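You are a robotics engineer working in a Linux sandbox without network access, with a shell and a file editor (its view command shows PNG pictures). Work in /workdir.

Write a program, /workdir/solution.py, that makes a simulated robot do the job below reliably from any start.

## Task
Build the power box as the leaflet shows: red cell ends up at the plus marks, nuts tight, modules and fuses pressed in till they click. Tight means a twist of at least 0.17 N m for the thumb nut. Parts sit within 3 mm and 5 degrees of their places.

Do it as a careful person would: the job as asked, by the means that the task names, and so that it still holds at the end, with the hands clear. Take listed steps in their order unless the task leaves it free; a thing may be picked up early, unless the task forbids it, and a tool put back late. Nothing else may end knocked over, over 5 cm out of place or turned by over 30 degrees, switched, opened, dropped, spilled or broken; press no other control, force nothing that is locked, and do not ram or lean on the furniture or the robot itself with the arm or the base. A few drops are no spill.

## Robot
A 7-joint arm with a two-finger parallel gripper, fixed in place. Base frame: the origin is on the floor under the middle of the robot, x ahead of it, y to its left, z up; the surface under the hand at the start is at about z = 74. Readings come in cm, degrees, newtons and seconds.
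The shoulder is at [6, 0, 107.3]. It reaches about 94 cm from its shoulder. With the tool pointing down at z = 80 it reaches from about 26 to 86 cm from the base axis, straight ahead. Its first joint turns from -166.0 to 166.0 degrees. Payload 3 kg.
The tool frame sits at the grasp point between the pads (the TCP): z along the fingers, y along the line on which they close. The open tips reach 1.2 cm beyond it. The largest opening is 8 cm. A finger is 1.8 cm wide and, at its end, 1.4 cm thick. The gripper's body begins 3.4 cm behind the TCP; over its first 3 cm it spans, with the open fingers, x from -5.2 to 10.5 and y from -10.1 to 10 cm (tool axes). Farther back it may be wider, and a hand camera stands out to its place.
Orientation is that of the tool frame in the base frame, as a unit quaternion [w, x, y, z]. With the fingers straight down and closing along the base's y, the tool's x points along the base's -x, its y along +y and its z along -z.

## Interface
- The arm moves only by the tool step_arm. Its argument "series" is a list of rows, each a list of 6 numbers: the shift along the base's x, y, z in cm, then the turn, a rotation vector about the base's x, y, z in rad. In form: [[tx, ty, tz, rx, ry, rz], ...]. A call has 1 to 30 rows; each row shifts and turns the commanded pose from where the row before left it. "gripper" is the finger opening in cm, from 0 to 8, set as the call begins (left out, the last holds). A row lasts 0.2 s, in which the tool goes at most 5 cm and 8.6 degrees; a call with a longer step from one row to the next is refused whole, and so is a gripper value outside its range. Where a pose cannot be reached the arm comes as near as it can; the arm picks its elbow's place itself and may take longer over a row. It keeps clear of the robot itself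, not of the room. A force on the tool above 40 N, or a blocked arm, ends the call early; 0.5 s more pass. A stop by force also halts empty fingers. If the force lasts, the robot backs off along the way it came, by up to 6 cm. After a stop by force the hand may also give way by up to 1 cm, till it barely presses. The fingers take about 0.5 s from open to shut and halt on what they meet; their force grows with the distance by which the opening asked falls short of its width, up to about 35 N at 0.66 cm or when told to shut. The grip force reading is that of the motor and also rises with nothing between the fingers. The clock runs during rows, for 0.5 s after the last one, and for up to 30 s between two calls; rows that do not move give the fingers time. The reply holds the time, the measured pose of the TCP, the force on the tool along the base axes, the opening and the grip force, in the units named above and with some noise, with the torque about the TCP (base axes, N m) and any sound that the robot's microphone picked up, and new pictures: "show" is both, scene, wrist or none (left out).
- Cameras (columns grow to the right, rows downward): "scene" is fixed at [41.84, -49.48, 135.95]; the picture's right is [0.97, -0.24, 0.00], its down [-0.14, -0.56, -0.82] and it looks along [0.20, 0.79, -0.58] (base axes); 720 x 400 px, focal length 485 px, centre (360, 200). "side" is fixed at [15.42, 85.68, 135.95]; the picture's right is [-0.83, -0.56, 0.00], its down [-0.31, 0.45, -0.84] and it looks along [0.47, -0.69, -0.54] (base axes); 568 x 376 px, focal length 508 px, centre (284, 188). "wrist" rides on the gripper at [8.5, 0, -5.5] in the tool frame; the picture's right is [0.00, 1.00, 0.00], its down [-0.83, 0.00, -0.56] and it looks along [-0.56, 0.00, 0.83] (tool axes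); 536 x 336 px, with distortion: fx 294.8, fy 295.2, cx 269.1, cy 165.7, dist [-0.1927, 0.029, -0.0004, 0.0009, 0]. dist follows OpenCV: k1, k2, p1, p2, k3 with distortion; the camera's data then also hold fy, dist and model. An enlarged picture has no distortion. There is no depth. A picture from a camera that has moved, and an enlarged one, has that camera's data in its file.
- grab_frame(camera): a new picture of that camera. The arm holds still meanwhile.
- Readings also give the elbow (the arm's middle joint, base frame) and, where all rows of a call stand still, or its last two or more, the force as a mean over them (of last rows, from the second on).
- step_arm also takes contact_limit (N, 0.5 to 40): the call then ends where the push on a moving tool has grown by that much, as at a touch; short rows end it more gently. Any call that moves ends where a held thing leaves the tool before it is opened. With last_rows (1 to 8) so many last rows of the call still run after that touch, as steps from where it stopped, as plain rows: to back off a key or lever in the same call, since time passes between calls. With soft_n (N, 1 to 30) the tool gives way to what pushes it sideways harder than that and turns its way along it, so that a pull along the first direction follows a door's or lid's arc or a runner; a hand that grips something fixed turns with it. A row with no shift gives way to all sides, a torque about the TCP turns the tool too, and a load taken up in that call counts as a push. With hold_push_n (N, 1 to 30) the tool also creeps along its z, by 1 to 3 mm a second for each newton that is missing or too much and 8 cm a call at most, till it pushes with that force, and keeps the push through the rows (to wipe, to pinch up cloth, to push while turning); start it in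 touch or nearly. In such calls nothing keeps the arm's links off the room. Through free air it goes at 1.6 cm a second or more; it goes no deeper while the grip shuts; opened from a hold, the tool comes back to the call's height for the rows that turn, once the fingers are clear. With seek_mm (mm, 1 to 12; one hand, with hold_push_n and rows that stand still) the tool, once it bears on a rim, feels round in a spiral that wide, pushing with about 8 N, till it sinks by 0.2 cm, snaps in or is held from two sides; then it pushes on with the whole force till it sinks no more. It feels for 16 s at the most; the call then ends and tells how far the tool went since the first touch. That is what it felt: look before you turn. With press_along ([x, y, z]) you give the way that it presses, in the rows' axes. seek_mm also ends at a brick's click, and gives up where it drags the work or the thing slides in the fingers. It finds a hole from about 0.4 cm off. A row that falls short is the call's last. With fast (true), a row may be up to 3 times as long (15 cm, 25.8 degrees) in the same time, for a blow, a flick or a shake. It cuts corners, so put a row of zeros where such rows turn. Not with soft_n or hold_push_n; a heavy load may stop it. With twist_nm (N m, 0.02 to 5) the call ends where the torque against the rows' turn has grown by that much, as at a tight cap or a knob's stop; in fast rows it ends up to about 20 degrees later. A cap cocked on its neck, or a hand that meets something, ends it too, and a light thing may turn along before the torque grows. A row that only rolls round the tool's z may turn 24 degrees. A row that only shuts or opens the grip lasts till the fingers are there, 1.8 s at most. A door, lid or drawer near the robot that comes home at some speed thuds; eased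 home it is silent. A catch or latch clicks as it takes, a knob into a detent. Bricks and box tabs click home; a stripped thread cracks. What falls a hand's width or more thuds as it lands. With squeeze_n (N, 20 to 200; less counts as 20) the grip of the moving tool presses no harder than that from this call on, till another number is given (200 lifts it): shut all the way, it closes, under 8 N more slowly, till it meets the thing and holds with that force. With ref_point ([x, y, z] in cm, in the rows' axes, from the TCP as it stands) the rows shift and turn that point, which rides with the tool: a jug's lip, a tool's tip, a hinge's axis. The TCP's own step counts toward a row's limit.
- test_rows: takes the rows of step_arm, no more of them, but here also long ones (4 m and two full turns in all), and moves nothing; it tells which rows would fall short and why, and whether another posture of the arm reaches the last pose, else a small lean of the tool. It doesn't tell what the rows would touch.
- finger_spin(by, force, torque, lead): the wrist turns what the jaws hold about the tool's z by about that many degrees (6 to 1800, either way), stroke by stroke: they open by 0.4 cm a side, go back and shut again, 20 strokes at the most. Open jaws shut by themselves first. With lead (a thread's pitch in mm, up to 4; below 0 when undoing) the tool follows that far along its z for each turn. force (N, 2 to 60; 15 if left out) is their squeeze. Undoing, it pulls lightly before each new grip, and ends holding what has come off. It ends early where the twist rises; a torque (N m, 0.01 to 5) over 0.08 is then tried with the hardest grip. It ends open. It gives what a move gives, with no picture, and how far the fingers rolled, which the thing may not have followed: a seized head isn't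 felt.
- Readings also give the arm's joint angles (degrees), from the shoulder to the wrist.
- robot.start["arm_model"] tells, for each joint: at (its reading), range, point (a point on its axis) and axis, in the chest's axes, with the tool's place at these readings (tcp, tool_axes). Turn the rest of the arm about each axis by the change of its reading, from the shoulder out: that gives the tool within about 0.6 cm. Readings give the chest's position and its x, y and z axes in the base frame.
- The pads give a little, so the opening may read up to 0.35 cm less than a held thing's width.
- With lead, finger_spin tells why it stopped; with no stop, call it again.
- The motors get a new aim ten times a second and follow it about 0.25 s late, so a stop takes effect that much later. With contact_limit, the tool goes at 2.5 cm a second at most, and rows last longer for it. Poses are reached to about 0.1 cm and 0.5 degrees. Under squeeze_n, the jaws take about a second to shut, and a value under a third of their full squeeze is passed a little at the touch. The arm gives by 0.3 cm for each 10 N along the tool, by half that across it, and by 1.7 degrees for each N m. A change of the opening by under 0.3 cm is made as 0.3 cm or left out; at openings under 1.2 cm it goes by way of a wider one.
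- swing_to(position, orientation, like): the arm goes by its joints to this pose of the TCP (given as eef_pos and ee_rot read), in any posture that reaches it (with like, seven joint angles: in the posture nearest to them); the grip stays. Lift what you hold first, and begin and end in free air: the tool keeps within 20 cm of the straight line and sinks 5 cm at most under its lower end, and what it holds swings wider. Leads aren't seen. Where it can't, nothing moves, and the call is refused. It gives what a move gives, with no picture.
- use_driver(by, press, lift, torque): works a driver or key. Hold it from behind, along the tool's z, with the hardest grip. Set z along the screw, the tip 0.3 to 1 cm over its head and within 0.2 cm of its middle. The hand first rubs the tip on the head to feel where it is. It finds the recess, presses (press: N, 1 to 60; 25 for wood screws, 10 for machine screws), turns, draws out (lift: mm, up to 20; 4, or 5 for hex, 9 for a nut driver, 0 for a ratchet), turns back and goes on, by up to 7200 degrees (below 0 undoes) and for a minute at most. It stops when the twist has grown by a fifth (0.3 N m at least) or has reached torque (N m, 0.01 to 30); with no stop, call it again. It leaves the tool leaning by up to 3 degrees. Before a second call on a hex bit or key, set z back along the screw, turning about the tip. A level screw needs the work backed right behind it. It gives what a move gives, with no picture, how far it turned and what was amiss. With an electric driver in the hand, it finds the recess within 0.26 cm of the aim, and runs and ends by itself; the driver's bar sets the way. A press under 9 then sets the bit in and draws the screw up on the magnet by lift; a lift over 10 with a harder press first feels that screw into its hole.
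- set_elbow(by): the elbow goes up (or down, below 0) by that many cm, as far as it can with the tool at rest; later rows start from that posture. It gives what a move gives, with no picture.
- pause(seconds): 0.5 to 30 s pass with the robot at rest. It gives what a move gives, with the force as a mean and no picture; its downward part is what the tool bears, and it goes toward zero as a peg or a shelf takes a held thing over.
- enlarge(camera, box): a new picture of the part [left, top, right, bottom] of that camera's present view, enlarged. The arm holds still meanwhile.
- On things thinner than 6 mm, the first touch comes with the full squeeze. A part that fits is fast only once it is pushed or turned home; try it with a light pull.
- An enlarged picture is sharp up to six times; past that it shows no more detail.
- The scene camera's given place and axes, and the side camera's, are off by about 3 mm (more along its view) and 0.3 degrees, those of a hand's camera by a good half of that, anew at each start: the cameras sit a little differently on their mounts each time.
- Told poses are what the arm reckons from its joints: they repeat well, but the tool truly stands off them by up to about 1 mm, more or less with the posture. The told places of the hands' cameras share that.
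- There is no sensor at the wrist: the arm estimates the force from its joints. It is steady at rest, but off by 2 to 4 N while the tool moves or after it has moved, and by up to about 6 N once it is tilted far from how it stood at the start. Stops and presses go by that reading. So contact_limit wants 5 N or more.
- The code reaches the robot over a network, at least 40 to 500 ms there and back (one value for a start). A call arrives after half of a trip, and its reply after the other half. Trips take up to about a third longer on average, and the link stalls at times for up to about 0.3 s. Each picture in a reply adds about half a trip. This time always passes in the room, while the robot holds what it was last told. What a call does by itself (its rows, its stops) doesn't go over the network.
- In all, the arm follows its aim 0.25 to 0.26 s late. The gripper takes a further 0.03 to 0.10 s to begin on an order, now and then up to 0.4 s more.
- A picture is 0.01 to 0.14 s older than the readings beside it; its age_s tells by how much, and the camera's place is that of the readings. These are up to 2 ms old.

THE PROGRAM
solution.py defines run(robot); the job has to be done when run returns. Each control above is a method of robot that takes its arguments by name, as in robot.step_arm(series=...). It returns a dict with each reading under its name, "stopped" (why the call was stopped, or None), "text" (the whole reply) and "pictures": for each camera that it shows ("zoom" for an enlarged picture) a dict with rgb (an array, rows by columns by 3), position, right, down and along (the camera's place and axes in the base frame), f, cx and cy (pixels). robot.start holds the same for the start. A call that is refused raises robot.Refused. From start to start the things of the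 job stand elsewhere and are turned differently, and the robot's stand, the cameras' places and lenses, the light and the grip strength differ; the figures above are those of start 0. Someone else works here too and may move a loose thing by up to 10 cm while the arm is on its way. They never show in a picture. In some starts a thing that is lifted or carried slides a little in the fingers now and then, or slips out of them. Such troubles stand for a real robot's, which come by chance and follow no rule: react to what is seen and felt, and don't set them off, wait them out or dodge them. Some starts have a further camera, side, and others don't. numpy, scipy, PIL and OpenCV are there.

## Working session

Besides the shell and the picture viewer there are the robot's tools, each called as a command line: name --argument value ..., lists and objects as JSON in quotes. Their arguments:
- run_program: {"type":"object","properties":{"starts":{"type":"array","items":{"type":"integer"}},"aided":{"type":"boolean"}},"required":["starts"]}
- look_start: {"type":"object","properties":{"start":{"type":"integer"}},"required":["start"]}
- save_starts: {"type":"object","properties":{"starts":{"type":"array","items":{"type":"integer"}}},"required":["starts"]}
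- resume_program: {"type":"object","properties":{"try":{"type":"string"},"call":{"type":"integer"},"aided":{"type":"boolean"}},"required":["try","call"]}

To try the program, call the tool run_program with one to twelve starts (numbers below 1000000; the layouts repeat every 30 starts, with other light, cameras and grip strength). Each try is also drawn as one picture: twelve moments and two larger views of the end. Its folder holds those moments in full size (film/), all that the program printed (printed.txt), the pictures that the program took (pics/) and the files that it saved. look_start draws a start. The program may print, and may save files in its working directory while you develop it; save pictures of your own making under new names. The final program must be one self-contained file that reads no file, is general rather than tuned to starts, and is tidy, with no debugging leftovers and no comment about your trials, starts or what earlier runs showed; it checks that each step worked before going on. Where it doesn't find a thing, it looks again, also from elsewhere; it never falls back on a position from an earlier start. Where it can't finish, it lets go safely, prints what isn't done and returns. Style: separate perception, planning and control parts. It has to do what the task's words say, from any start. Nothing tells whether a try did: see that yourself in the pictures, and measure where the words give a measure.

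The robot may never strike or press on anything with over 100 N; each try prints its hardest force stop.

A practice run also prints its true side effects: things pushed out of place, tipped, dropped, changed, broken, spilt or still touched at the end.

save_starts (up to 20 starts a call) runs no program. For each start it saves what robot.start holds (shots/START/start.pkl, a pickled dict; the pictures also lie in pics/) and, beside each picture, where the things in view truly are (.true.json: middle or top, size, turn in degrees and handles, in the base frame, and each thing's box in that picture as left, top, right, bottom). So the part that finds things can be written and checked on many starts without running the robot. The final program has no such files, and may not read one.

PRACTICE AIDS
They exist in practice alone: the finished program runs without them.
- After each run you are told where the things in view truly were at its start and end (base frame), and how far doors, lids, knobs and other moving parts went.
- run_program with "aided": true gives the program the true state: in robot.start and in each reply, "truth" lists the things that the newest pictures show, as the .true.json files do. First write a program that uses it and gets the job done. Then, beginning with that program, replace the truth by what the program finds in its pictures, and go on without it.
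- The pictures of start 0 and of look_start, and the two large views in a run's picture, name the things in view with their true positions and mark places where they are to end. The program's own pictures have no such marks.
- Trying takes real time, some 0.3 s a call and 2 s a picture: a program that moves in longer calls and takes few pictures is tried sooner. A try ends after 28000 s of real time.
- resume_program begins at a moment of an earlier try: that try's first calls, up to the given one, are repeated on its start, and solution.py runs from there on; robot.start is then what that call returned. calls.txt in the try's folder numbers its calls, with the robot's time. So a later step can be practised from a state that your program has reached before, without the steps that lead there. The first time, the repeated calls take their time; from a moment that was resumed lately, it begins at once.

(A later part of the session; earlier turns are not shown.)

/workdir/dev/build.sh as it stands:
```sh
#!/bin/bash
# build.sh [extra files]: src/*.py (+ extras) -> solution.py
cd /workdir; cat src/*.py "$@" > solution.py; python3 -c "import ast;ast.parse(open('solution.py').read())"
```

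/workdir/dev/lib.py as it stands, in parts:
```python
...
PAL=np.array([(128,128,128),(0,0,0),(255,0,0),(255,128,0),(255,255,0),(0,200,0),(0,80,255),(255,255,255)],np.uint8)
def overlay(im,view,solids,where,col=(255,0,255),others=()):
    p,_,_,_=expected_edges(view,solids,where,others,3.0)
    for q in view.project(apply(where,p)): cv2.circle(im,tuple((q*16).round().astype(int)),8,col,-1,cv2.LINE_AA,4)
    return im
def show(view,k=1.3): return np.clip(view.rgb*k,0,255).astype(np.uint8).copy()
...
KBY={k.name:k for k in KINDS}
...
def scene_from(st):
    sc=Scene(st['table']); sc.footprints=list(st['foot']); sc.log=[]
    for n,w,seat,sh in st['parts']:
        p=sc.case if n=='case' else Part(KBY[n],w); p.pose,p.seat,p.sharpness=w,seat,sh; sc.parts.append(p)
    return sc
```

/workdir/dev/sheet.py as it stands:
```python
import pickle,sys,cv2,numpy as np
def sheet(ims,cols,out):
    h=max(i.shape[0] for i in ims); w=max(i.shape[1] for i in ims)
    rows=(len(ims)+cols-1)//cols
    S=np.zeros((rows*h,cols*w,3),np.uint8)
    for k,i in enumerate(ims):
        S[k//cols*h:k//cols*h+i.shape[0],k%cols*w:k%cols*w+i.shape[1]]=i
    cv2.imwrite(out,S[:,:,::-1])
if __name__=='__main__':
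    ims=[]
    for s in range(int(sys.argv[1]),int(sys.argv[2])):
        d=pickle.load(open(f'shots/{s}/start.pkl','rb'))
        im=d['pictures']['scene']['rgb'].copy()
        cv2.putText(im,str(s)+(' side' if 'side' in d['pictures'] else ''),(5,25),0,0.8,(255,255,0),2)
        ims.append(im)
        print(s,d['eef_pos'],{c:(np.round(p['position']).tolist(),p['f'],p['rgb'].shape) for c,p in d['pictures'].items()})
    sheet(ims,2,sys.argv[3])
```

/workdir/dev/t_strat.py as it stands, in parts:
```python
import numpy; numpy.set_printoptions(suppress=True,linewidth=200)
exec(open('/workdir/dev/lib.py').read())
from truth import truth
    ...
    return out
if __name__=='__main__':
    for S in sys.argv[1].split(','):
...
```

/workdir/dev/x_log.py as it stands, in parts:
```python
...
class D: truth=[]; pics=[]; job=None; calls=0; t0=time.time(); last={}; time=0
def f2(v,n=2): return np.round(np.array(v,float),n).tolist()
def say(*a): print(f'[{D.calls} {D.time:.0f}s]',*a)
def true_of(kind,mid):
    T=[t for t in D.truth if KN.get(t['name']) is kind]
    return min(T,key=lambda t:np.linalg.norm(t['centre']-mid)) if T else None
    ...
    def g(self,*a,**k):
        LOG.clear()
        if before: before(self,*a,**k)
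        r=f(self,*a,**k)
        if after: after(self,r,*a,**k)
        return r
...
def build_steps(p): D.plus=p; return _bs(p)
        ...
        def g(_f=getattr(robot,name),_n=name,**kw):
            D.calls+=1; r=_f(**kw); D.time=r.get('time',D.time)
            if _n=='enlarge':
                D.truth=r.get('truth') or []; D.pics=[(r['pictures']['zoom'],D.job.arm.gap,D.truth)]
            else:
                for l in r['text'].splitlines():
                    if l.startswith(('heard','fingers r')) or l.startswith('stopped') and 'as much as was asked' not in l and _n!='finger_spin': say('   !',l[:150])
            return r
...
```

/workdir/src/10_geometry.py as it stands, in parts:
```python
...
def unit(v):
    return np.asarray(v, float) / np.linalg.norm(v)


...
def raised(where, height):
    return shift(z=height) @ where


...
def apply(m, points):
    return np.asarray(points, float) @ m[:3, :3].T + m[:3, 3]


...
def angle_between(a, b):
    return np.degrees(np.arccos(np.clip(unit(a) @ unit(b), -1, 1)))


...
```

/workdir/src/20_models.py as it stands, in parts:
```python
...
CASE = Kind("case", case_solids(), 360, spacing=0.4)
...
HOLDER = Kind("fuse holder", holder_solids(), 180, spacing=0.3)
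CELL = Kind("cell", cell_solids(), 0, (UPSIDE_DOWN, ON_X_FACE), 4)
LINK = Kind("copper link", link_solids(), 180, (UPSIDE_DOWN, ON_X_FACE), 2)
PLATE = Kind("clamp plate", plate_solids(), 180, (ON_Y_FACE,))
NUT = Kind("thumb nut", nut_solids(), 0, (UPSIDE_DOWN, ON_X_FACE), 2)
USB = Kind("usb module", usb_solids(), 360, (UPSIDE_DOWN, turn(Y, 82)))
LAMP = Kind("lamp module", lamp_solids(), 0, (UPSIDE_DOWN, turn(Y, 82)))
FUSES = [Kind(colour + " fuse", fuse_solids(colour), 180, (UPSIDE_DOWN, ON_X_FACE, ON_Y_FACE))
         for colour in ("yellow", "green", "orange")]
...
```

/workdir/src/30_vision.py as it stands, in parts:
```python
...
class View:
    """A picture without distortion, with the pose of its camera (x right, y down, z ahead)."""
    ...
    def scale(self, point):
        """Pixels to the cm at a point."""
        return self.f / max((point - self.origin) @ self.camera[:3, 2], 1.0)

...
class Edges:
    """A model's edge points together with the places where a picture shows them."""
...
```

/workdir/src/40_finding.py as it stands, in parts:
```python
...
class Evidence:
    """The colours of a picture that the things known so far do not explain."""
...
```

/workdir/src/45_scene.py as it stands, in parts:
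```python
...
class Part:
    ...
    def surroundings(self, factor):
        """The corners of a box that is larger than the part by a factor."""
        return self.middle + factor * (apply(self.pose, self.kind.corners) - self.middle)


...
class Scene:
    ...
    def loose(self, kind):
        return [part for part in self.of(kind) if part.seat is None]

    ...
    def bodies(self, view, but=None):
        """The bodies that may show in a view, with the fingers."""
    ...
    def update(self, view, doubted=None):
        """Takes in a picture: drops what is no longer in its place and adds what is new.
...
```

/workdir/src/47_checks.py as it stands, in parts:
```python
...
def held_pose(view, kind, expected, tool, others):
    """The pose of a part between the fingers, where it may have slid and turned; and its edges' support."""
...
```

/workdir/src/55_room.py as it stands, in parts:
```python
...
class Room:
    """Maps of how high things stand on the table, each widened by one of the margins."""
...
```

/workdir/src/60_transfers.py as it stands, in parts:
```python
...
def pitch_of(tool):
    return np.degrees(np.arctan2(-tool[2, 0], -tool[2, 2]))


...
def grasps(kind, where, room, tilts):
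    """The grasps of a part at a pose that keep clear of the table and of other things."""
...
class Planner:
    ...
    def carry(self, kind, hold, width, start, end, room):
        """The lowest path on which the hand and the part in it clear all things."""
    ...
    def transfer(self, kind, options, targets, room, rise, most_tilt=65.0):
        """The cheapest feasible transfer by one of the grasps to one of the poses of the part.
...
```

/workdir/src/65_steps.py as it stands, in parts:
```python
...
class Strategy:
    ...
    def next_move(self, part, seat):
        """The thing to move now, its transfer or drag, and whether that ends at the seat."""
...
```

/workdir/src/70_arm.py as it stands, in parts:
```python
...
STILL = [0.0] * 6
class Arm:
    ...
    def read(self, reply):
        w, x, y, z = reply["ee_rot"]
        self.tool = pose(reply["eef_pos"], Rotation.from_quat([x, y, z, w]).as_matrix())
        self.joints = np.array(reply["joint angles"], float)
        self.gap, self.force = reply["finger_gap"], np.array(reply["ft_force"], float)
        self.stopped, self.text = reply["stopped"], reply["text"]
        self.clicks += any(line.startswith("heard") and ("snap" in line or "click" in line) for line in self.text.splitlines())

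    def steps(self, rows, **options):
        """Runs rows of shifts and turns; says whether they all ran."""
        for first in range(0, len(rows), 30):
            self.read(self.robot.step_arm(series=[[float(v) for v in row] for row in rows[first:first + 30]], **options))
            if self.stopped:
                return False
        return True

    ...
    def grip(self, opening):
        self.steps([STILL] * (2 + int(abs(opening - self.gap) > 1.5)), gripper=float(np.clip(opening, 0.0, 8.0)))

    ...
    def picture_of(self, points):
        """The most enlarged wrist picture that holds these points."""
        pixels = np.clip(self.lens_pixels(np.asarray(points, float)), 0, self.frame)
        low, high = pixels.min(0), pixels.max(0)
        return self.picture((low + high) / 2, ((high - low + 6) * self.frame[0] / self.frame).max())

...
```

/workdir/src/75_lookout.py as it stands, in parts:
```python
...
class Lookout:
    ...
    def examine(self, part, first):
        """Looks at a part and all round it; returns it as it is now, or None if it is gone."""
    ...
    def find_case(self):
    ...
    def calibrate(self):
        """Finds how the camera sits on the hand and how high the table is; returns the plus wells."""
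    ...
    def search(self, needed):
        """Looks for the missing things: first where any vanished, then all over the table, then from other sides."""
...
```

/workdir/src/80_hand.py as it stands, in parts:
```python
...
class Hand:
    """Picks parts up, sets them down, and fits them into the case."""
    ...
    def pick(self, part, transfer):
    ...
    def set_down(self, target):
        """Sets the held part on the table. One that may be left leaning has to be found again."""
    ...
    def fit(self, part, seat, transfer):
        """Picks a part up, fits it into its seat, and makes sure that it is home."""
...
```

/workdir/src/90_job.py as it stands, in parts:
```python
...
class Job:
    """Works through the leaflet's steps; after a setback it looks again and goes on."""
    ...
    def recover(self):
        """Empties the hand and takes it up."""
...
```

View /workdir/view/a.png

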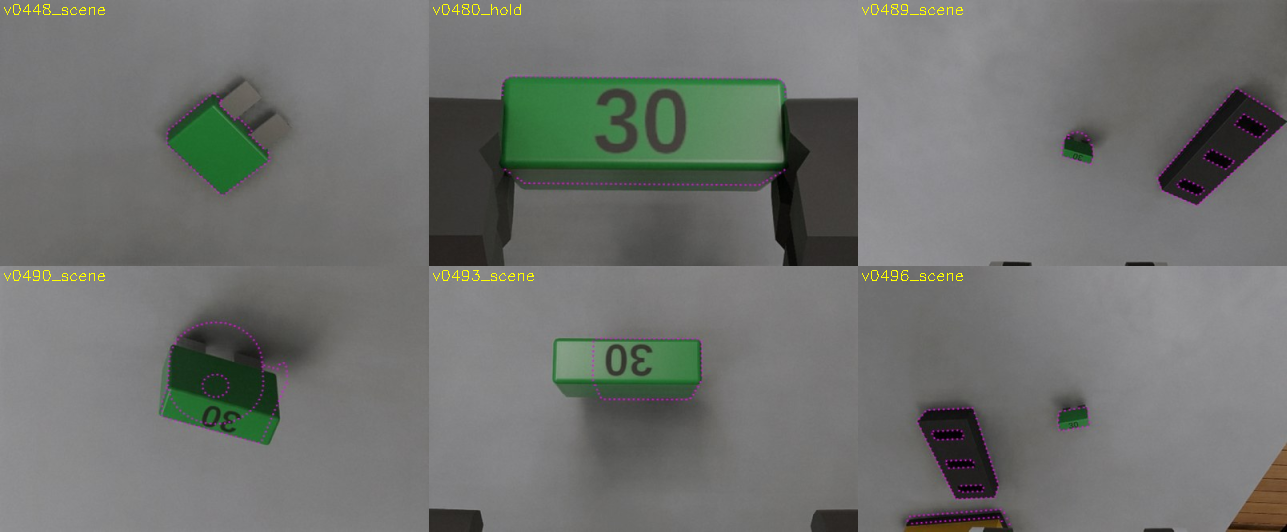

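```bash
cd /workdir; cat > dev/t_upd.py <<'E'
exec(open('/workdir/dev/lib.py').read())
# t_upd.py run call...: replays scene updates
def load(run,call):
    d=pickle.load(open(f'/workdir/runs/{run}/upd{int(call):04d}.pkl','rb')); st=d['before']; sc=scene_from(st)
    pic,gap,truth=d['pic']; view=View(pic,gap,st['gain'],st['mount'])
    if d['held'] is not None: sc.held=sc.parts[d['held']]
    return sc,view,(sc.parts[d['doubted']] if d['doubted'] is not None else None),truth
if __name__=='__main__':
  ims=[]
  for a in sys.argv[1:]:
    run,call=a.split(':'); sc,view,doubted,truth=load(run,call); before={p:p.pose for p in sc.parts}
    sc.update(view,doubted); print(a,'doubted',doubted and doubted.kind.name)
    for l in sc.log: print('   ',l[0],l[1][:3,3].round(2),round(l[1][2,2]),np.round(l[2:],2))
    im=show(view)
    for p in sc.parts: overlay(im,view,p.kind.solids,p.pose,others=sc.bodies(view,p))
    cv2.putText(im,a,(3,14),0,0.5,(255,255,0),1); ims.append(im)
    ev=Evidence(view,sc.table); m=ev.members; k=np.where(m.max(-1)>0.5,m.argmax(-1)+1,0)
    ims.append(cv2.resize(PAL[k],im.shape[1::-1],interpolation=cv2.INTER_NEAREST))
  h=max(i.shape[0] for i in ims); w=max(i.shape[1] for i in ims); cols=4; S=np.zeros((-(-len(ims)//cols)*h,cols*w,3),np.uint8)
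  for k,i in enumerate(ims): S[k//cols*h:k//cols*h+i.shape[0],k%cols*w:k%cols*w+i.shape[1]]=i
  Image.fromarray(cv2.resize(S,None,fx=.7,fy=.7,interpolation=cv2.INTER_AREA)).save('/workdir/view/a.png')
E
python3 dev/t_upd.py 031_start1:444 031_start1:451 031_start1:489 031_start1:490 031_start1:493 031_start1:475
```

```text
031_start1:444 doubted None
    confirm green fuse [ 63.02 -14.14  74.46] 0 [0.   0.46 1.   0.94 0.   0.  ]
031_start1:451 doubted None
    confirm green fuse [ 63.07 -14.13  74.46] 0 [0.   0.35 1.   1.   0.   0.  ]
031_start1:489 doubted None
    confirm fuse holder [70.11 -6.99 74.01] 1 [0.   1.   1.   0.99 0.   0.  ]
    confirm green fuse [ 57.8  -13.74  74.01] 1 [0.   0.51 1.   0.91 0.   0.  ]
    thumb nut [ 57.82 -13.93  74.01] 1 [1.91 0.57 0.58 0.58 0.   0.01]
031_start1:490 doubted green fuse
    green fuse [ 57.89 -12.34  74.46] 0 [ 4.91  0.87  0.78  0.57  0.   -0.  ]
    green fuse [ 57.9  -12.34  74.46] 0 [ 4.6   0.79  0.82  0.54  0.   -0.  ]
    green fuse [ 60.24 -13.72  74.46] 0 [3.97 0.93 0.6  0.44 0.1  0.  ]
    confirm green fuse [ 57.89 -12.34  74.46] 0 [0.   0.8  0.79 0.57 0.   0.  ]
031_start1:493 doubted None
    confirm thumb nut [ 57.76 -14.25  74.01] 1 [ 0.   -0.05  0.76  0.21  0.    0.  ]
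    confirm green fuse [ 57.76 -12.57  74.46] 0 [ 0.   -0.78  1.    0.28  0.    0.  ]
    green fuse [ 56.03 -14.18  75.46] 0 [1.49 0.47 1.   0.75 0.1  0.01]
    thumb nut [ 58.27 -14.32  74.01] 1 [0.85 0.28 0.61 0.02 0.   0.  ]
031_start1:475 doubted None
    confirm green fuse [ 56.7  -13.09  74.46] 0 [0.   0.54 1.   1.   0.   0.  ]
```

View /workdir/view/a.png

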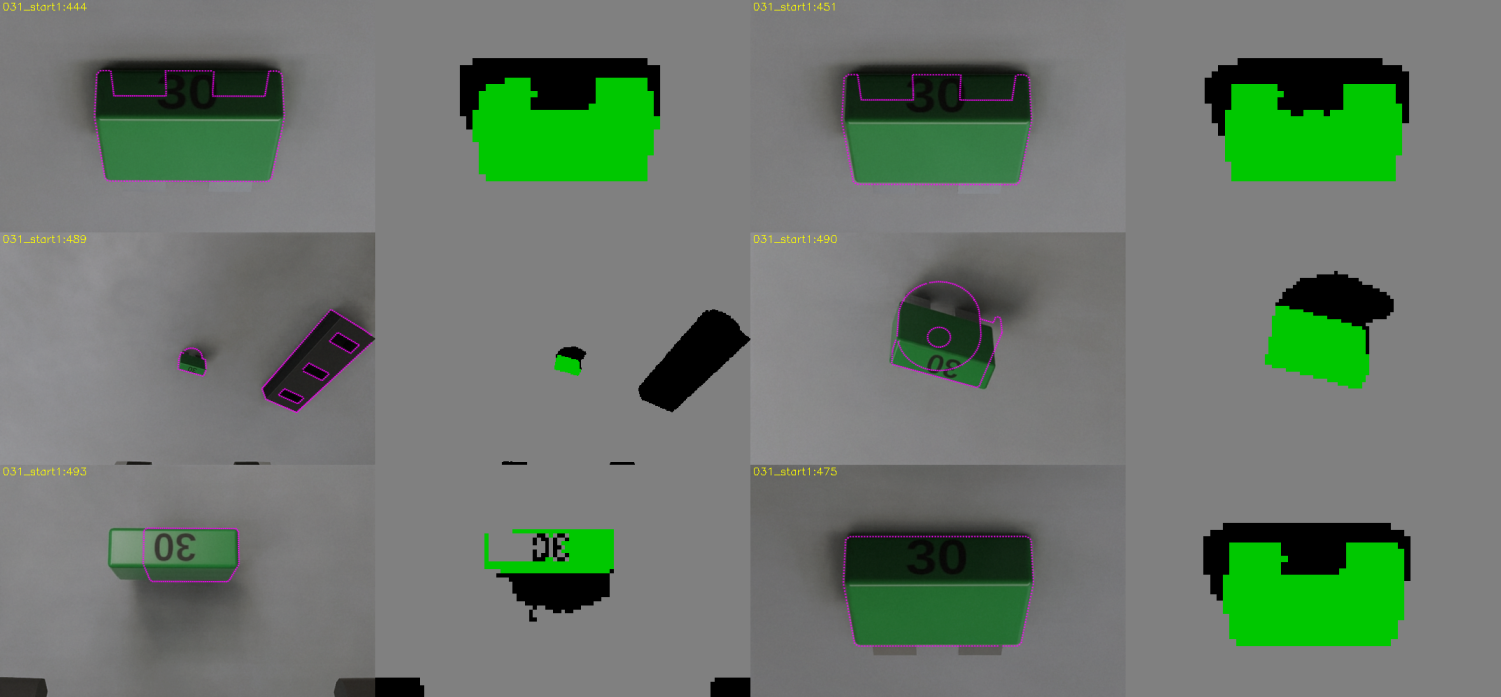

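```bash
cd /workdir; awk '/^\[(33[0-9]|34[0-9]|35[0-9]|40[0-9]|41[0-9]|42[0-1]) /' runs/031_start2/printed.txt | cut -c1-200; echo; awk '/^\[(39[0-9]|40[0-9]|41[0-3]) /' runs/031_start5/printed.txt | cut -c1-200; echo;  awk '/^\[(18[0-9]|19[0-9]|3[3-8][0-9]) /' runs/031_start7/printed.txt | cut -c1-200
```

```text
[331 1043s]    ! heard: snap
[332 1044s]  press -0.03 [-3.6, -0.9, 12.4] clicks 1
[336 1048s] PLAN yellow fuse [54.9, -15.9, 74.5] stage [52.0, -16.0] yaw 19>-60 pitch 30>-60 w 2.9 open 4.9 level 5 true-est [-0.0, 0.01, -0.13] tilt 90/90 dyaw 0
[339 1059s]  hover corr [0.16, 0.31] [[0.94, 1.0, 1.0]] true-est [0.13, 0.1, -0.13] tilt 90/90 dyaw 0
[342 1066s]  gap 2.78 [0.3, 1.2, 0.3]
[344 1071s]  hold: nominal true-est [-0.11, 0.02, 0.22] tilt 0/0 dyaw 0
[344 1071s]     tight [0.07, -0.02, 0.02] [-0.1, 0.8, 0.0] sup 0.87 true-est [-0.19, 0.04, 0.2] tilt 0/1 dyaw 0
[346 1076s]  release: tool-goal [0.03, -0.05, 0.14, 0.01, 0.15, 0.23] [-1.4, -1.2, 0.7]
[351 1083s]  scene + [('yellow fuse', [50.0, -13.0, 75.0])] - [('yellow fuse', [52.0, -16.0, 76.0])]
[351 1083s]        confirm yellow fuse [52.0, -16.0, 74.1] 1 [0.0, -1.0, 1.0, 0.0, 0.0, 0.0]
[351 1083s]        yellow fuse [51.4, -14.9, 74.5] 0 [7.17, 0.99, 1.0, 0.76, 0.11, -0.0]
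[351 1083s]        yellow fuse [51.3, -14.8, 74.5] 0 [7.05, 0.98, 1.0, 0.96, 0.15, -0.0]
[352 1083s] PLAN yellow fuse [50.4, -13.3, 74.5] stage [52.0, -16.0] yaw -239>-270 pitch -48>42 w 2.9 open 4.9 level 5 true-est [-0.01, 0.03, -0.13] tilt 90/90 dyaw 0
[355 1095s]  hover corr [0.04, 0.04] [[0.97, 1.0, 1.0]] true-est [-0.05, 0.01, -0.13] tilt 90/90 dyaw 0
[358 1102s]  gap 2.82 [1.6, 2.1, -1.6]
[359 1104s]    ! stopped in row 7: the held thing left the tool; the commanded pose is now the measured one
[401 1194s]    ! heard: snap
[402 1195s]  press -0.03 [-4.2, -2.7, 16.8] clicks 1
[406 1199s] PLAN green fuse [56.0, -32.9, 74.5] stage [54.0, -32.0] yaw -215>75 pitch 30>-60 w 2.9 open 4.9 level 5 true-est [0.08, -0.01, -0.13] tilt 90/90 dyaw 0
[409 1212s]  hover corr [0.22, 0.13] [[0.77, 1.0, 0.92]] true-est [-0.11, 0.09, -0.13] tilt 90/90 dyaw 0
[412 1218s]  gap 2.78 [-0.9, -1.1, -0.2]
[414 1223s]  hold: nominal true-est [-0.08, -0.04, 0.12] tilt 0/0 dyaw -0
[414 1223s]     tight [-0.02, -0.02, 0.01] [-0.1, -0.2, 0.0] sup 0.52 true-est [-0.06, -0.03, 0.11] tilt 0/0 dyaw -0
[414 1223s]     slid [-0.15, -0.01, 0.35] [-0.1, 6.1, 0.0] sup 0.97 true-est [0.07, -0.03, -0.22] tilt 0/6 dyaw -0
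[416 1228s]  release: tool-goal [0.07, 0.09, -0.21, -0.07, -0.01, 0.06] [1.1, 1.5, -1.6]
[421 1237s]  scene + [('green fuse', [53.0, -34.0, 75.0])] - [('green fuse', [54.0, -32.0, 76.0])]
[421 1237s]        confirm green fuse [54.0, -32.0, 74.1] 1 [0.0, -1.0, 1.0, 0.0, 0.0, 0.0]
[421 1237s]        green fuse [53.8, -32.8, 74.5] 0 [6.56, 0.94, 1.0, 1.0, 0.33, -0.0]
[421 1237s]        green fuse [53.8, -32.8, 74.5] 0 [6.47, 0.93, 1.0, 1.0, 0.34, -0.0]

[390 1075s]  release: tool-goal [0.1, 0.02, -0.07, 0.23, 0.13, 0.06] [1.6, -1.0, 1.2]
[396 1081s] PLAN green fuse [72.1, -6.0, 74.5] stage [70.0, -4.0] yaw -229>-75 pitch 30>-60 w 2.9 open 4.9 level 5 true-est [0.02, -0.03, -0.13] tilt 90/90 dyaw 0
[399 1092s]  hover corr [0.17, 0.19] [[0.67, 1.0, 0.99]] true-est [-0.13, 0.06, -0.13] tilt 90/90 dyaw 0
[402 1098s]  gap 2.78 [2.9, 0.8, 1.0]
[405 1106s]  hold: nominal true-est [-0.1, -0.04, 0.09] tilt 0/0 dyaw 0
[405 1106s]     tight [0.02, -0.02, 0.01] [0.1, 0.8, -0.5] sup 0.67 true-est [-0.12, -0.02, 0.09] tilt 0/1 dyaw -0
[405 1106s]     slid [-0.12, -0.0, 0.13] [0.2, 0.9, -0.4] sup 0.99 true-est [0.01, -0.04, -0.04] tilt 0/1 dyaw -0
[407 1111s]  release: tool-goal [0.08, -0.03, -0.1, 0.26, 0.04, -0.19] [2.3, 0.4, 0.1]
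[412 1118s]  scene + [('green fuse', [69.0, -1.0, 75.0])] - [('green fuse', [70.0, -4.0, 76.0])]
[412 1118s]        confirm green fuse [70.0, -4.0, 74.1] 1 [0.0, -1.0, 1.0, 0.0, 0.0, 0.0]
[412 1118s]        green fuse [69.7, -2.7, 74.5] 0 [6.6, 0.97, 1.0, 1.0, 0.25, -0.0]
[412 1118s]        green fuse [69.7, -2.7, 74.5] 0 [6.43, 0.95, 1.0, 1.0, 0.25, -0.0]
[413 1118s] PLAN green fuse [69.2, -1.0, 74.5] stage [70.0, -0.0] yaw -75>75 pitch -12>-12 w 2.9 open 4.9 level 5 true-est [0.08, -0.09, -0.13] tilt 90/90 dyaw 0

[182 343s]  hover corr [0.04, 0.0] [[0.84, 1.0, 1.0]] true-est [-0.08, 0.22, -0.07] tilt 0/0 dyaw 0
[185 348s]  gap 2.23 [-0.4, 1.7, 0.6]
[187 351s]  hold: nominal true-est [0.03, 0.13, -0.01] tilt 0/0 dyaw 0
[187 351s]     tight [-0.03, -0.02, 0.01] [-0.1, -0.3, -0.0] sup 0.79 true-est [0.06, 0.16, -0.01] tilt 0/0 dyaw 0
[187 351s]     slid [-0.2, -0.02, 0.12] [-0.1, -2.2, -0.0] sup 1.0 true-est [0.23, 0.16, -0.12] tilt 0/2 dyaw 0
[187 351s]    case [-0.01, -0.01, 0.06] sup 0.99 true-est [-0.06, 0.21, 0.0] tilt 0/0 dyaw 0
[188 354s]  ease_in True calls 1 [-0.03, -0.04, -0.12] [-1.0, 1.4, -2.6]
[189 374s]    ! fingers rolled: 120.0
[190 376s]    ! fingers rolled: 0.0
[190 376s]  spin False ['fingers rolled: 0.0', 'stopped: the jaws are shut, and hold nothing'] [66.92, 26.45, 87.2] [-0.3, 1.2, -0.4]
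[192 377s]    case [-0.04, -0.08, -0.09] sup 0.97 true-est [-0.02, 0.29, 0.0] tilt 0/0 dyaw 0
[195 381s]  scene + [('thumb nut', [50.0, 16.0, 75.0])] - []
[198 385s]  scene + [('thumb nut', [49.0, 16.0, 75.0])] - [('thumb nut', [49.0, 16.0, 75.0])]
[198 385s]        thumb nut [49.5, 15.9, 75.7] -1 [4.14, 0.71, 1.0, 0.99, 0.0, -0.0]
[198 385s]        thumb nut [49.6, 16.4, 75.3] 0 [3.12, 0.57, 1.0, 0.44, 0.0, -0.0]
[198 385s]        confirm thumb nut [49.5, 15.9, 75.7] -1 [0.0, 0.71, 1.0, 0.99, 0.0, 0.0]
[198 385s] PLAN thumb nut [49.5, 15.9, 74.9] stage [50.0, 17.0] yaw 90>-240 pitch 30>-48 w 2.45 open 4.45 level 4 true-est [-0.07, 0.2, -0.07] tilt 180/180 dyaw 0
[333 930s] PLAN yellow fuse [69.7, -6.0, 76.1] HOME yaw 79>-254 pitch 12>12 w 2.9 open 4.9 level 9 true-est [0.08, 0.22, -0.02] tilt 0/0 dyaw 1
[336 938s]  hover corr [0.05, 0.06] [[1.0, 0.88, 1.0]] true-est [0.06, 0.26, -0.02] tilt 0/0 dyaw 1
[339 944s]  gap 2.83 [-0.3, 0.7, 0.1]
[341 946s]  hold: nominal true-est [-0.23, 0.0, 0.08] tilt 0/0 dyaw -0
[341 946s]     tight [-0.02, 0.02, 0.01] [0.1, 0.2, -0.1] sup 0.33 true-est [-0.21, -0.02, 0.07] tilt 0/0 dyaw -0
[341 946s]     slid [-0.23, -0.01, 0.13] [-0.0, -1.1, 0.0] sup 0.28 true-est [0.0, 0.02, -0.05] tilt 0/1 dyaw -0
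[348 969s]  hold: nominal true-est [-0.08, 0.18, 0.03] tilt 1/0 dyaw 1
[348 969s]     tight [-0.06, 0.02, 0.06] [0.1, 0.3, -0.1] sup 0.63 true-est [-0.02, 0.16, -0.03] tilt 1/0 dyaw 0
[348 969s]     slid [-0.08, 0.02, 0.08] [0.1, -5.6, -0.0] sup 0.67 true-est [0.0, 0.16, -0.05] tilt 1/5 dyaw 0
[350 973s]  release: tool-goal [-0.03, 0.06, -0.02, 0.09, -0.25, -0.16] [0.7, 1.5, 1.0]
[356 979s] PLAN yellow fuse [56.0, 12.0, 75.7] HOME yaw 4>-254 pitch 12>12 w 2.9 open 4.9 level 9 true-est [0.02, 0.23, -0.02] tilt 0/0 dyaw 0
[359 988s]  hover corr [0.02, 0.47] [[0.92, 1.0, 1.0]] true-est [0.02, 0.2, -0.02] tilt 0/0 dyaw 0
[362 993s]  gap 2.83 [-0.9, 1.1, 0.1]
[364 998s]  hold: nominal true-est [-0.27, 0.03, -0.03] tilt 0/0 dyaw 0
[364 998s]     tight [-0.02, 0.06, 0.02] [-0.0, 0.3, 0.1] sup 0.72 true-est [-0.25, -0.03, -0.05] tilt 0/0 dyaw 0
[364 998s]     slid [-0.06, 0.06, 0.05] [-0.0, 0.4, 0.0] sup 0.68 true-est [-0.21, -0.03, -0.08] tilt 0/0 dyaw 0
[364 998s]    case [-0.18, -0.05, -0.08] sup 0.87 true-est [-0.08, 0.27, 0.0] tilt 0/0 dyaw 0
[365 1001s]  ease_in True calls 1 [-0.03, 0.04, -0.0] [-2.7, -0.4, 4.7]
[375 1018s]    ! heard: snap
[377 1020s]  press 0.02 [-1.7, 1.8, 12.9] clicks 1
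[380 1024s]  scene + [] - [('orange fuse', [30.0, 17.0, 76.0])]
[380 1024s]        confirm orange fuse [30.1, 16.6, 74.0] 1 [0.0, -1.0, 1.0, 0.0, 0.0, 0.0]
[380 1024s]        orange fuse [24.3, 9.8, 74.5] 0 [6.83, 0.97, 1.0, 0.36, 0.15, 0.43]
[383 1027s] PLAN orange fuse [56.9, -1.9, 74.5] stage [60.0, -4.0] yaw 25>85 pitch -0>0 w 2.9 open 4.9 level 3 true-est [0.05, 0.28, -0.07] tilt 90/90 dyaw 0
[386 1035s]  hover corr [0.05, 0.1] [[0.93, 1.0, 0.98]] true-est [0.09, 0.25, -0.07] tilt 90/90 dyaw 0
[389 1040s]  gap 2.81 [-0.4, 0.8, 0.5]
```

```bash
cd /workdir; ls runs/0{28,29,30,31}_*/hold*.pkl | wc -l; cat > dev/t_hold.py <<'E'
exec(open('/workdir/dev/lib.py').read())
KN={'power box case':CASE,'battery cell':CELL,'copper link':LINK,'clamp plate':PLATE,'thumb nut':NUT,'usb module':USB,'lamp module':LAMP,'fuse holder':HOLDER,**{f.name:f for f in FUSES}}
def holds(pat='0[23][0189]'):
    for f in sorted(glob.glob(f'/workdir/runs/{pat}_*/hold*.pkl')):
        (pic,gap,truth),exp,kn,tool,gain,mount,oth=pickle.load(open(f,'rb')); kind=KBY[kn]
        view=View(pic,gap,gain,mount); others=[view.fingers]+[(KBY[n].solids,w) for n,w in oth if np.linalg.norm(w[:3,3]-exp[:3,3])<25]
        T=[t for t in truth if KN.get(t['name']) is kind]; mid=apply(exp,kind.middle)
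        t=min(T,key=lambda t:np.linalg.norm(t['centre']-mid)) if T else None
        yield f.split('/')[-2]+':'+f[-8:-4],view,kind,exp,tool,others,t
if __name__=='__main__':
  for name,view,kind,exp,tool,others,t in holds():
    mid=apply(exp,kind.middle); ray=unit(mid-view.origin); y=tool[:3,1]; ray=unit(ray-y*(ray@y)); axes=np.c_[np.cross(y,ray),y,ray]
    w,s=fit(view,kind.solids,exp,(0.15,0.03,0.3,0.3,0.5,0.5),others,0.3,axes)
    d=(apply(w,kind.middle)-mid)@axes; tr=(t['centre']-mid)@axes if t else np.zeros(3)
    print(name,kind.name[:6].ljust(6),'pitch %4.0f'%pitch_of(tool),'fit perp %5.2f y %5.2f depth %5.2f'%tuple(d),'sup %.2f'%s,'| true %5.2f %5.2f %5.2f'%tuple(tr),'tilt',t and t['tilt'],round(angle_between(exp[:3,2],Z)))
E
python3 dev/t_hold.py > /tmp/h.txt; wc -l /tmp/h.txt; grep -E "031_start(7|5)" /tmp/h.txt
```

```text
221
221 /tmp/h.txt
031_start5:0034 cell   pitch    0 fit perp -0.02 y -0.01 depth  0.09 sup 0.88 | true -0.02 -0.04  0.16 tilt 179 180
031_start5:0050 cell   pitch   36 fit perp  0.06 y  0.03 depth -0.02 sup 0.91 | true  0.00  0.00  0.00 tilt None 180
031_start5:0066 cell   pitch    0 fit perp  0.04 y  0.00 depth  0.01 sup 0.93 | true  0.00  0.00  0.00 tilt None 180
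031_start5:0082 cell   pitch  -12 fit perp -0.04 y  0.03 depth  0.04 sup 0.85 | true -0.05  0.07  0.08 tilt 90 90
031_start5:0097 cell   pitch  -60 fit perp  0.06 y  0.01 depth  0.12 sup 0.98 | true  0.07  0.02  0.19 tilt 0 0
031_start5:0115 cell   pitch    0 fit perp  0.05 y  0.01 depth -0.04 sup 0.93 | true  0.02 -0.02  0.07 tilt 0 0
031_start5:0130 cell   pitch  -60 fit perp  0.06 y -0.00 depth  0.16 sup 0.99 | true  0.07 -0.03  0.23 tilt 1 0
031_start5:0146 cell   pitch   -0 fit perp -0.01 y -0.01 depth  0.01 sup 0.94 | true -0.05 -0.01  0.15 tilt 0 0
031_start5:0161 copper pitch   -0 fit perp  0.02 y  0.01 depth  0.11 sup 0.87 | true  0.03  0.01  0.09 tilt 0 0
031_start5:0176 copper pitch   -0 fit perp  0.04 y -0.00 depth  0.00 sup 0.93 | true  0.12 -0.03  0.08 tilt 0 0
031_start5:0191 clamp  pitch    0 fit perp  0.03 y -0.00 depth  0.07 sup 0.99 | true  0.04  0.04  0.04 tilt 1 0
031_start5:0207 thumb  pitch   -0 fit perp  0.01 y  0.02 depth  0.07 sup 0.96 | true  0.02  0.01  0.09 tilt 0 0
031_start5:0226 thumb  pitch    0 fit perp  0.01 y -0.02 depth  0.07 sup 0.97 | true  0.06  0.06  0.11 tilt 0 0
031_start5:0243 lamp m pitch    0 fit perp  0.00 y  0.01 depth  0.04 sup 1.00 | true  0.04 -0.03  0.13 tilt 0 0
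031_start5:0273 usb mo pitch    0 fit perp  0.07 y  0.05 depth  0.12 sup 0.89 | true  0.03  0.03  0.14 tilt 0 0
031_start5:0303 yellow pitch   12 fit perp  0.05 y  0.01 depth -0.03 sup 0.71 | true  0.10  0.05  0.04 tilt 1 0
031_start5:0329 orange pitch    6 fit perp  0.08 y  0.03 depth  0.12 sup 0.98 | true  0.06  0.07  0.09 tilt 89 90
031_start5:0346 orange pitch  -60 fit perp  0.04 y -0.01 depth  0.10 sup 0.95 | true -0.01 -0.04  0.12 tilt 1 0
031_start5:0362 orange pitch   -0 fit perp  0.03 y -0.01 depth  0.03 sup 0.86 | true  0.07 -0.04 -0.00 tilt 0 0
031_start5:0388 green  pitch    0 fit perp  0.04 y  0.01 depth  0.09 sup 0.98 | true  0.05  0.02  0.08 tilt 90 90
031_start5:0405 green  pitch  -60 fit perp  0.01 y -0.00 depth  0.15 sup 0.72 | true  0.01 -0.04  0.14 tilt 0 0
031_start5:0422 green  pitch  -12 fit perp -0.03 y -0.05 depth  0.17 sup 1.00 | true -0.03 -0.06  0.08 tilt 90 90
031_start5:0438 green  pitch  -60 fit perp  0.07 y  0.02 depth  0.22 sup 0.59 | true  0.07  0.00  0.25 tilt 0 0
031_start5:0455 green  pitch   -0 fit perp -0.01 y -0.01 depth  0.21 sup 0.82 | true  0.03  0.03  0.16 tilt 0 0
031_start7:0030 cell   pitch    0 fit perp  0.00 y -0.01 depth -0.04 sup 0.93 | true -0.03  0.18 -0.04 tilt 180 180
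031_start7:0046 cell   pitch    0 fit perp  0.02 y -0.00 depth  0.03 sup 0.88 | true  0.05  0.19  0.05 tilt 179 180
031_start7:0062 cell   pitch  -12 fit perp  0.01 y  0.02 depth -0.04 sup 0.86 | true -0.03  0.21  0.12 tilt 90 90
031_start7:0077 cell   pitch  -60 fit perp  0.09 y  0.02 depth  0.10 sup 1.00 | true -0.03  0.03  0.14 tilt 1 0
031_start7:0093 cell   pitch    0 fit perp -0.01 y -0.01 depth  0.02 sup 0.94 | true -0.01  0.21  0.01 tilt 0 0
031_start7:0108 cell   pitch  -60 fit perp -0.00 y  0.00 depth  0.01 sup 1.00 | true  0.12  0.03 -0.00 tilt 0 0
031_start7:0124 cell   pitch    0 fit perp -0.01 y  0.01 depth -0.03 sup 0.96 | true -0.05  0.17  0.06 tilt 0 0
031_start7:0139 copper pitch   -0 fit perp  0.02 y  0.01 depth -0.04 sup 0.97 | true -0.05  0.10  0.18 tilt 1 1
031_start7:0154 copper pitch   12 fit perp  0.01 y  0.05 depth  0.14 sup 0.82 | true -0.09  0.17  0.21 tilt 0 0
031_start7:0171 clamp  pitch    0 fit perp -0.03 y  0.02 depth -0.02 sup 1.00 | true -0.19  0.01  0.11 tilt 0 0
031_start7:0187 thumb  pitch   -0 fit perp -0.02 y -0.03 depth  0.06 sup 0.80 | true  0.01  0.13 -0.03 tilt 0 0
031_start7:0207 thumb  pitch  -48 fit perp  0.05 y  0.02 depth  0.07 sup 0.70 | true -0.08  0.07  0.32 tilt 102 102
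031_start7:0225 thumb  pitch    0 fit perp  0.01 y  0.00 depth  0.05 sup 0.81 | true -0.00  0.18  0.08 tilt 1 0
031_start7:0244 thumb  pitch  -48 fit perp  0.15 y  0.01 depth  0.26 sup 0.77 | true  0.02  0.02  0.45 tilt 12 12
031_start7:0264 thumb  pitch   -0 fit perp -0.00 y -0.01 depth  0.06 sup 0.67 | true  0.01  0.13  0.06 tilt 0 0
031_start7:0281 lamp m pitch    0 fit perp -0.01 y -0.00 depth  0.05 sup 0.97 | true -0.00  0.21  0.04 tilt 0 0
031_start7:0311 usb mo pitch   -0 fit perp -0.02 y -0.02 depth  0.04 sup 0.89 | true  0.03  0.18  0.04 tilt 1 1
031_start7:0341 yellow pitch   12 fit perp -0.03 y  0.01 depth  0.20 sup 0.32 | true -0.09  0.00  0.23 tilt 0 0
031_start7:0348 yellow pitch   12 fit perp  0.01 y  0.02 depth  0.15 sup 0.67 | true -0.03  0.18  0.08 tilt 1 0
031_start7:0364 yellow pitch   12 fit perp -0.00 y  0.06 depth  0.04 sup 0.70 | true -0.20  0.03  0.18 tilt 0 0
031_start7:0392 orange pitch   -0 fit perp -0.01 y  0.02 depth  0.09 sup 0.81 | true -0.12  0.08  0.18 tilt 90 90
031_start7:0408 orange pitch  -60 fit perp  0.09 y  0.02 depth  0.03 sup 0.44 | true  0.03  0.05 -0.02 tilt 0 0
031_start7:0424 orange pitch    0 fit perp  0.03 y  0.00 depth  0.14 sup 0.66 | true -0.11 -0.05  0.25 tilt 0 0
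031_start7:0450 green  pitch  -60 fit perp -0.06 y -0.02 depth  0.03 sup 0.54 | true  0.11  0.04  0.00 tilt 0 0
031_start7:0467 green  pitch    0 fit perp  0.01 y -0.01 depth  0.15 sup 0.63 | true -0.16 -0.03  0.20 tilt 0 0ls: cannot access 'runs/030_*/hold*.pkl': No such file or directory
```

```bash
cd /workdir; cat > dev/t_hold2.py <<'E'
__name__='x'; exec(open('/workdir/dev/t_hold.py').read())
ims=[]
for name,view,kind,exp,tool,others,t in holds():
    if name not in sys.argv[1:]: continue
    w,s=held_pose(view,kind,exp,tool,others)
    mid=apply(exp,kind.middle); ray=unit(mid-view.origin); y=tool[:3,1]; ray=unit(ray-y*(ray@y)); axes=np.c_[np.cross(y,ray),y,ray]
    w,s=fit(view,kind.solids,exp,(0.15,0.03,0.3,0.3,0.5,0.5),others,0.3,axes)
    im=show(view,1.6); e=Edges(view,kind.solids,w,others,3.0); overlay(im,view,kind.solids,w,others=others)
    for q in e.seen: cv2.circle(im,tuple((q*16).round().astype(int)),16,(0,255,255),-1,cv2.LINE_AA,4)
    cv2.putText(im,f'{name} {s:.2f} sc {view.scale(mid):.0f}',(3,14),0,0.5,(255,255,0),1); ims.append(im)
h=max(i.shape[0] for i in ims); w=max(i.shape[1] for i in ims); cols=3; S=np.zeros((-(-len(ims)//cols)*h,cols*w,3),np.uint8)
for k,i in enumerate(ims): S[k//cols*h:k//cols*h+i.shape[0],k%cols*w:k%cols*w+i.shape[1]]=i
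Image.fromarray(S).save('/workdir/view/a.png')
E
python3 dev/t_hold2.py 031_start7:0187 031_start7:0264 031_start7:0341 031_start7:0408 031_start7:0450 031_start5:0438 031_start2:0414 031_start7:0467 031_start5:0207
```

```text
(no output)
```

View /workdir/view/a.png

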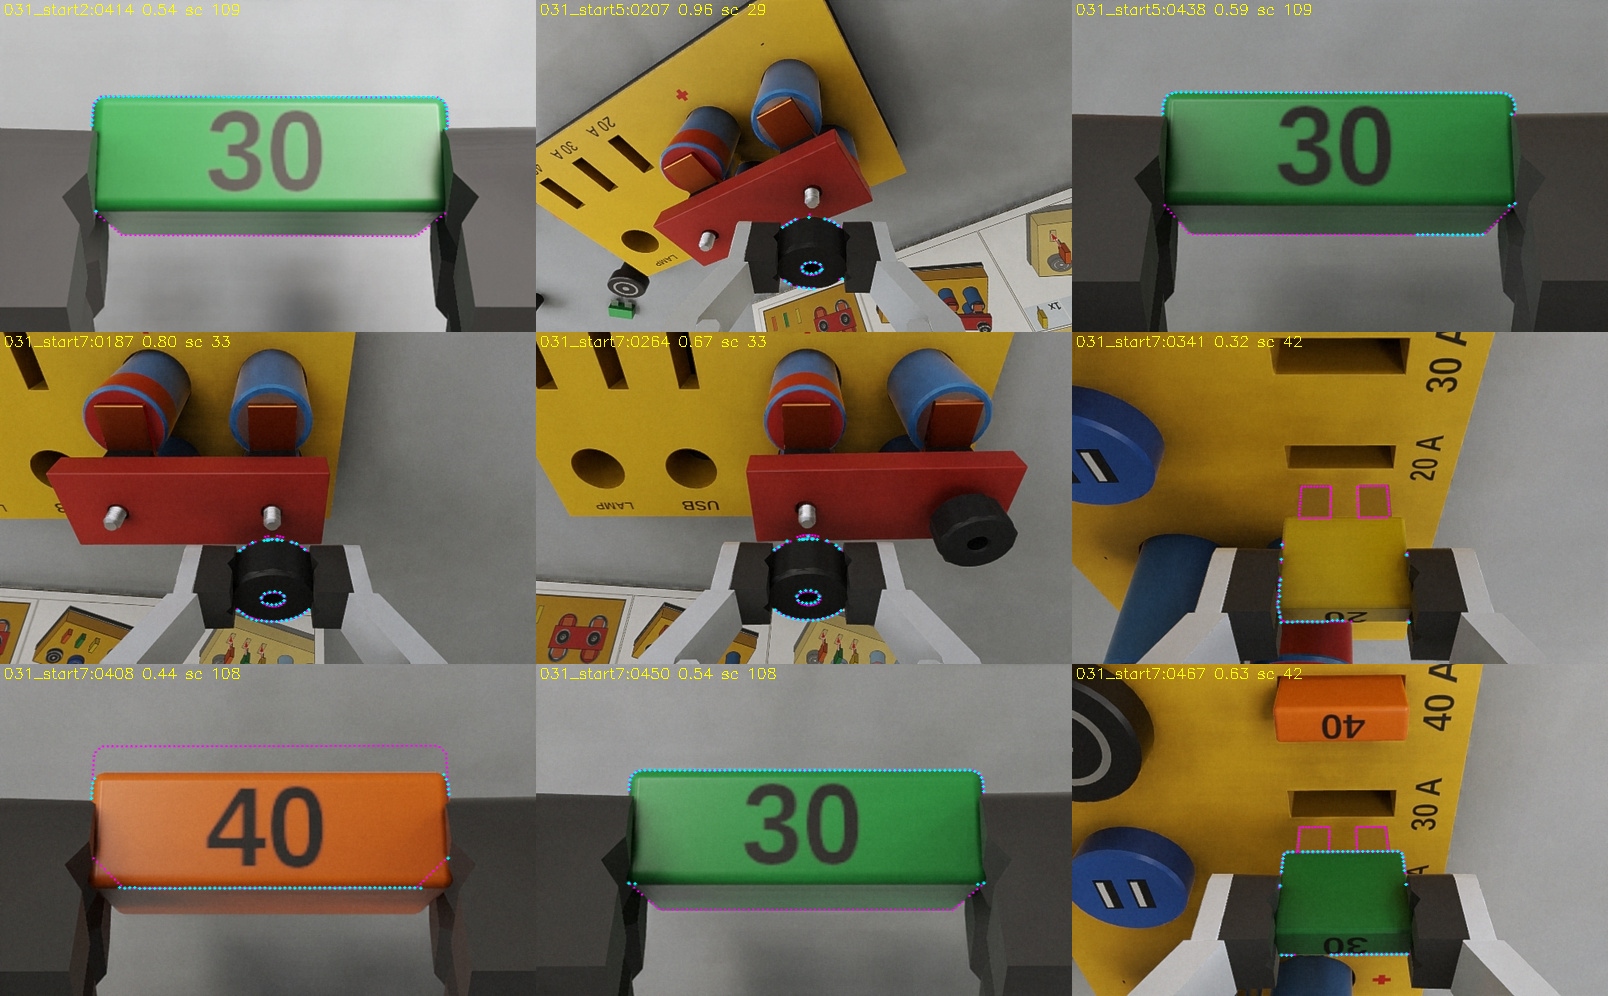

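```bash
cd /workdir; python3 - <<'E'
import re
for l in open('/tmp/h.txt'):
    a,b=l.split('|'); t=b.split(); p,y,d=map(float,t[1:4]); 
    tt=t[5]; e=float(t[6])
    if tt!='None' and (abs(float(tt)-e)>2 or abs(p)>0.2 or abs(d)>0.3): print(l.rstrip())
    elif float(a.split()[-1])<0.62: print('   low',l.rstrip())
E
```

```text
028_start19:0285 usb mo pitch    0 fit perp  0.28 y  0.01 depth  0.18 sup 0.79 | true  0.38 -0.03  0.24 tilt 1 0
028_start6:0030 cell   pitch   -0 fit perp  0.08 y  0.02 depth -0.02 sup 0.91 | true  0.21  0.00  0.06 tilt 179 180
029_start2:0232 thumb  pitch    1 fit perp  0.22 y  0.00 depth  0.01 sup 0.14 | true  0.78  0.02  1.15 tilt 26 1
   low 029_start3:0460 green  pitch  -60 fit perp  0.09 y  0.02 depth  0.11 sup 0.55 | true  0.09  0.06  0.02 tilt 1 0
   low 029_start4:0417 green  pitch  -60 fit perp  0.09 y  0.01 depth  0.12 sup 0.56 | true  0.11 -0.01  0.13 tilt 0 0
   low 031_start1:0480 green  pitch  -60 fit perp  0.01 y -0.01 depth  0.05 sup 0.53 | true -0.03 -0.01  0.08 tilt 1 0
031_start2:0032 cell   pitch   -0 fit perp  0.43 y  0.01 depth  0.47 sup 0.84 | true  0.44  0.01  0.55 tilt 180 180
031_start2:0174 clamp  pitch    0 fit perp  0.37 y  0.00 depth  0.23 sup 0.99 | true  0.38 -0.04  0.26 tilt 0 0
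   low 031_start2:0414 green  pitch  -60 fit perp  0.01 y -0.03 depth  0.15 sup 0.54 | true  0.05 -0.04  0.14 tilt 0 0
   low 031_start5:0438 green  pitch  -60 fit perp  0.07 y  0.02 depth  0.22 sup 0.59 | true  0.07  0.00  0.25 tilt 0 0
031_start7:0207 thumb  pitch  -48 fit perp  0.05 y  0.02 depth  0.07 sup 0.70 | true -0.08  0.07  0.32 tilt 102 102
031_start7:0244 thumb  pitch  -48 fit perp  0.15 y  0.01 depth  0.26 sup 0.77 | true  0.02  0.02  0.45 tilt 12 12
   low 031_start7:0341 yellow pitch   12 fit perp -0.03 y  0.01 depth  0.20 sup 0.32 | true -0.09  0.00  0.23 tilt 0 0
   low 031_start7:0408 orange pitch  -60 fit perp  0.09 y  0.02 depth  0.03 sup 0.44 | true  0.03  0.05 -0.02 tilt 0 0
   low 031_start7:0450 green  pitch  -60 fit perp -0.06 y -0.02 depth  0.03 sup 0.54 | true  0.11  0.04  0.00 tilt 0 0
```

```bash
cd /workdir; cat dev/x_exp.py | head -40; cat > dev/x_fuse.py <<'E'
def build(job):
    job.lookout.find_case(); job.steps=build_steps(job.lookout.calibrate())
    arm,hand,sc=job.arm,job.hand,job.scene
    seats=[s for s in job.steps[-1] if s.kind.name=='green fuse']; seat=seats[0]; kind=seat.kind
    def peek(tag,part):
        v=arm.picture_of(part.surroundings(2.5)); t=true_of(kind,part.middle); say('   ',tag,t and (f2(t['centre']),t['tilt'],t['yaw']),'tool',f2(arm.tool[:3,3]),f2(arm.force,1),'gap',arm.gap)
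        cv2.imwrite(f'v{D.calls:04d}_{tag}.jpg',np.clip(v.rgb*1.3,0,255).astype(np.uint8)[:,:,::-1]); return t
    def release(s):
        part=sc.held; peek('touch',part)
        if D.var==1: arm.move(raised(arm.tool,0.08))
        if D.var==2: arm.steps([STILL]*3,squeeze_n=20,gripper=0.0)
        arm.grip(arm.gap+0.7); sc.held=None; peek('open',part)
        if D.var==2: arm.steps([STILL],squeeze_n=200)
    Hand.release=release
    n=0
    for i in range(30):
        try:
            job.lookout.search([kind]); part=job.lookout.examine(sc.loose(kind)[0],0)
            if part is None: continue
            D.var=(n//3)%3; room=Room(sc,part)
            if part.upright:
                opts=[g for g in grasps(kind,part.pose,room,(-60,)) if g.width==2.9]
                move=job.planner.transfer(kind,opts,[part.pose],room,1.5)
            else: move=job.strategy.next_move(part,seat)[1]
            say('TRY',n,'variant',D.var,'upright',part.upright,'pitch',round(pitch_of(move.path[-1])))
            hand.pick(part,move); hand.carry(move.path); hand.set_down(move.target); t=peek('lifted',part)
            n+=move.target[2,2]>.9
            if n>=12: break
        except job.troubles as e: print('setback',e); job.recover()
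Job.build=build
E
dev/build.sh dev/x_log.py dev/x_fuse.py
```

```text
RESUME='/workdir/runs/029_start1/state0133.pkl'
def experiment(job):
    arm,sc,lk=job.arm,job.scene,job.lookout
    def tr():
        lk.look_at(sc.case.middle,32.0)
        t=true_of(CASE,sc.case.middle); say('case true',f2(t['centre']),t['yaw'],t['tilt'],'est',f2(sc.case.middle),heading(sc.case.pose[:3,0]))
    tr()
    for step in ((-2.3,0,0),(0,4.0,0),(4.0,4.0,0)):
        top=apply(sc.case.pose,(POST_X[1],0,11.2))
        tool=pose(top,aimed(heading(top)+45)[:3,:3]); j=arm.kinematics.posture(tool)
        lk.travel(raised(tool,4),j,3.0)
        arm.lower(tool,1.0,8,.3); arm.grip(0.0); say('gap',arm.gap,arm.force)
        for i in range(4):
            arm.move(shift(*(np.array(step)/4))@arm.tool,0.3); say(f2(arm.tool[:3,3]),f2(arm.force,1),arm.gap)
        arm.grip(3.0); arm.move(raised(arm.tool,3))
        sc.place_case(shift(*step)@sc.case.pose); sc.case.sharpness=0
        tr()
```

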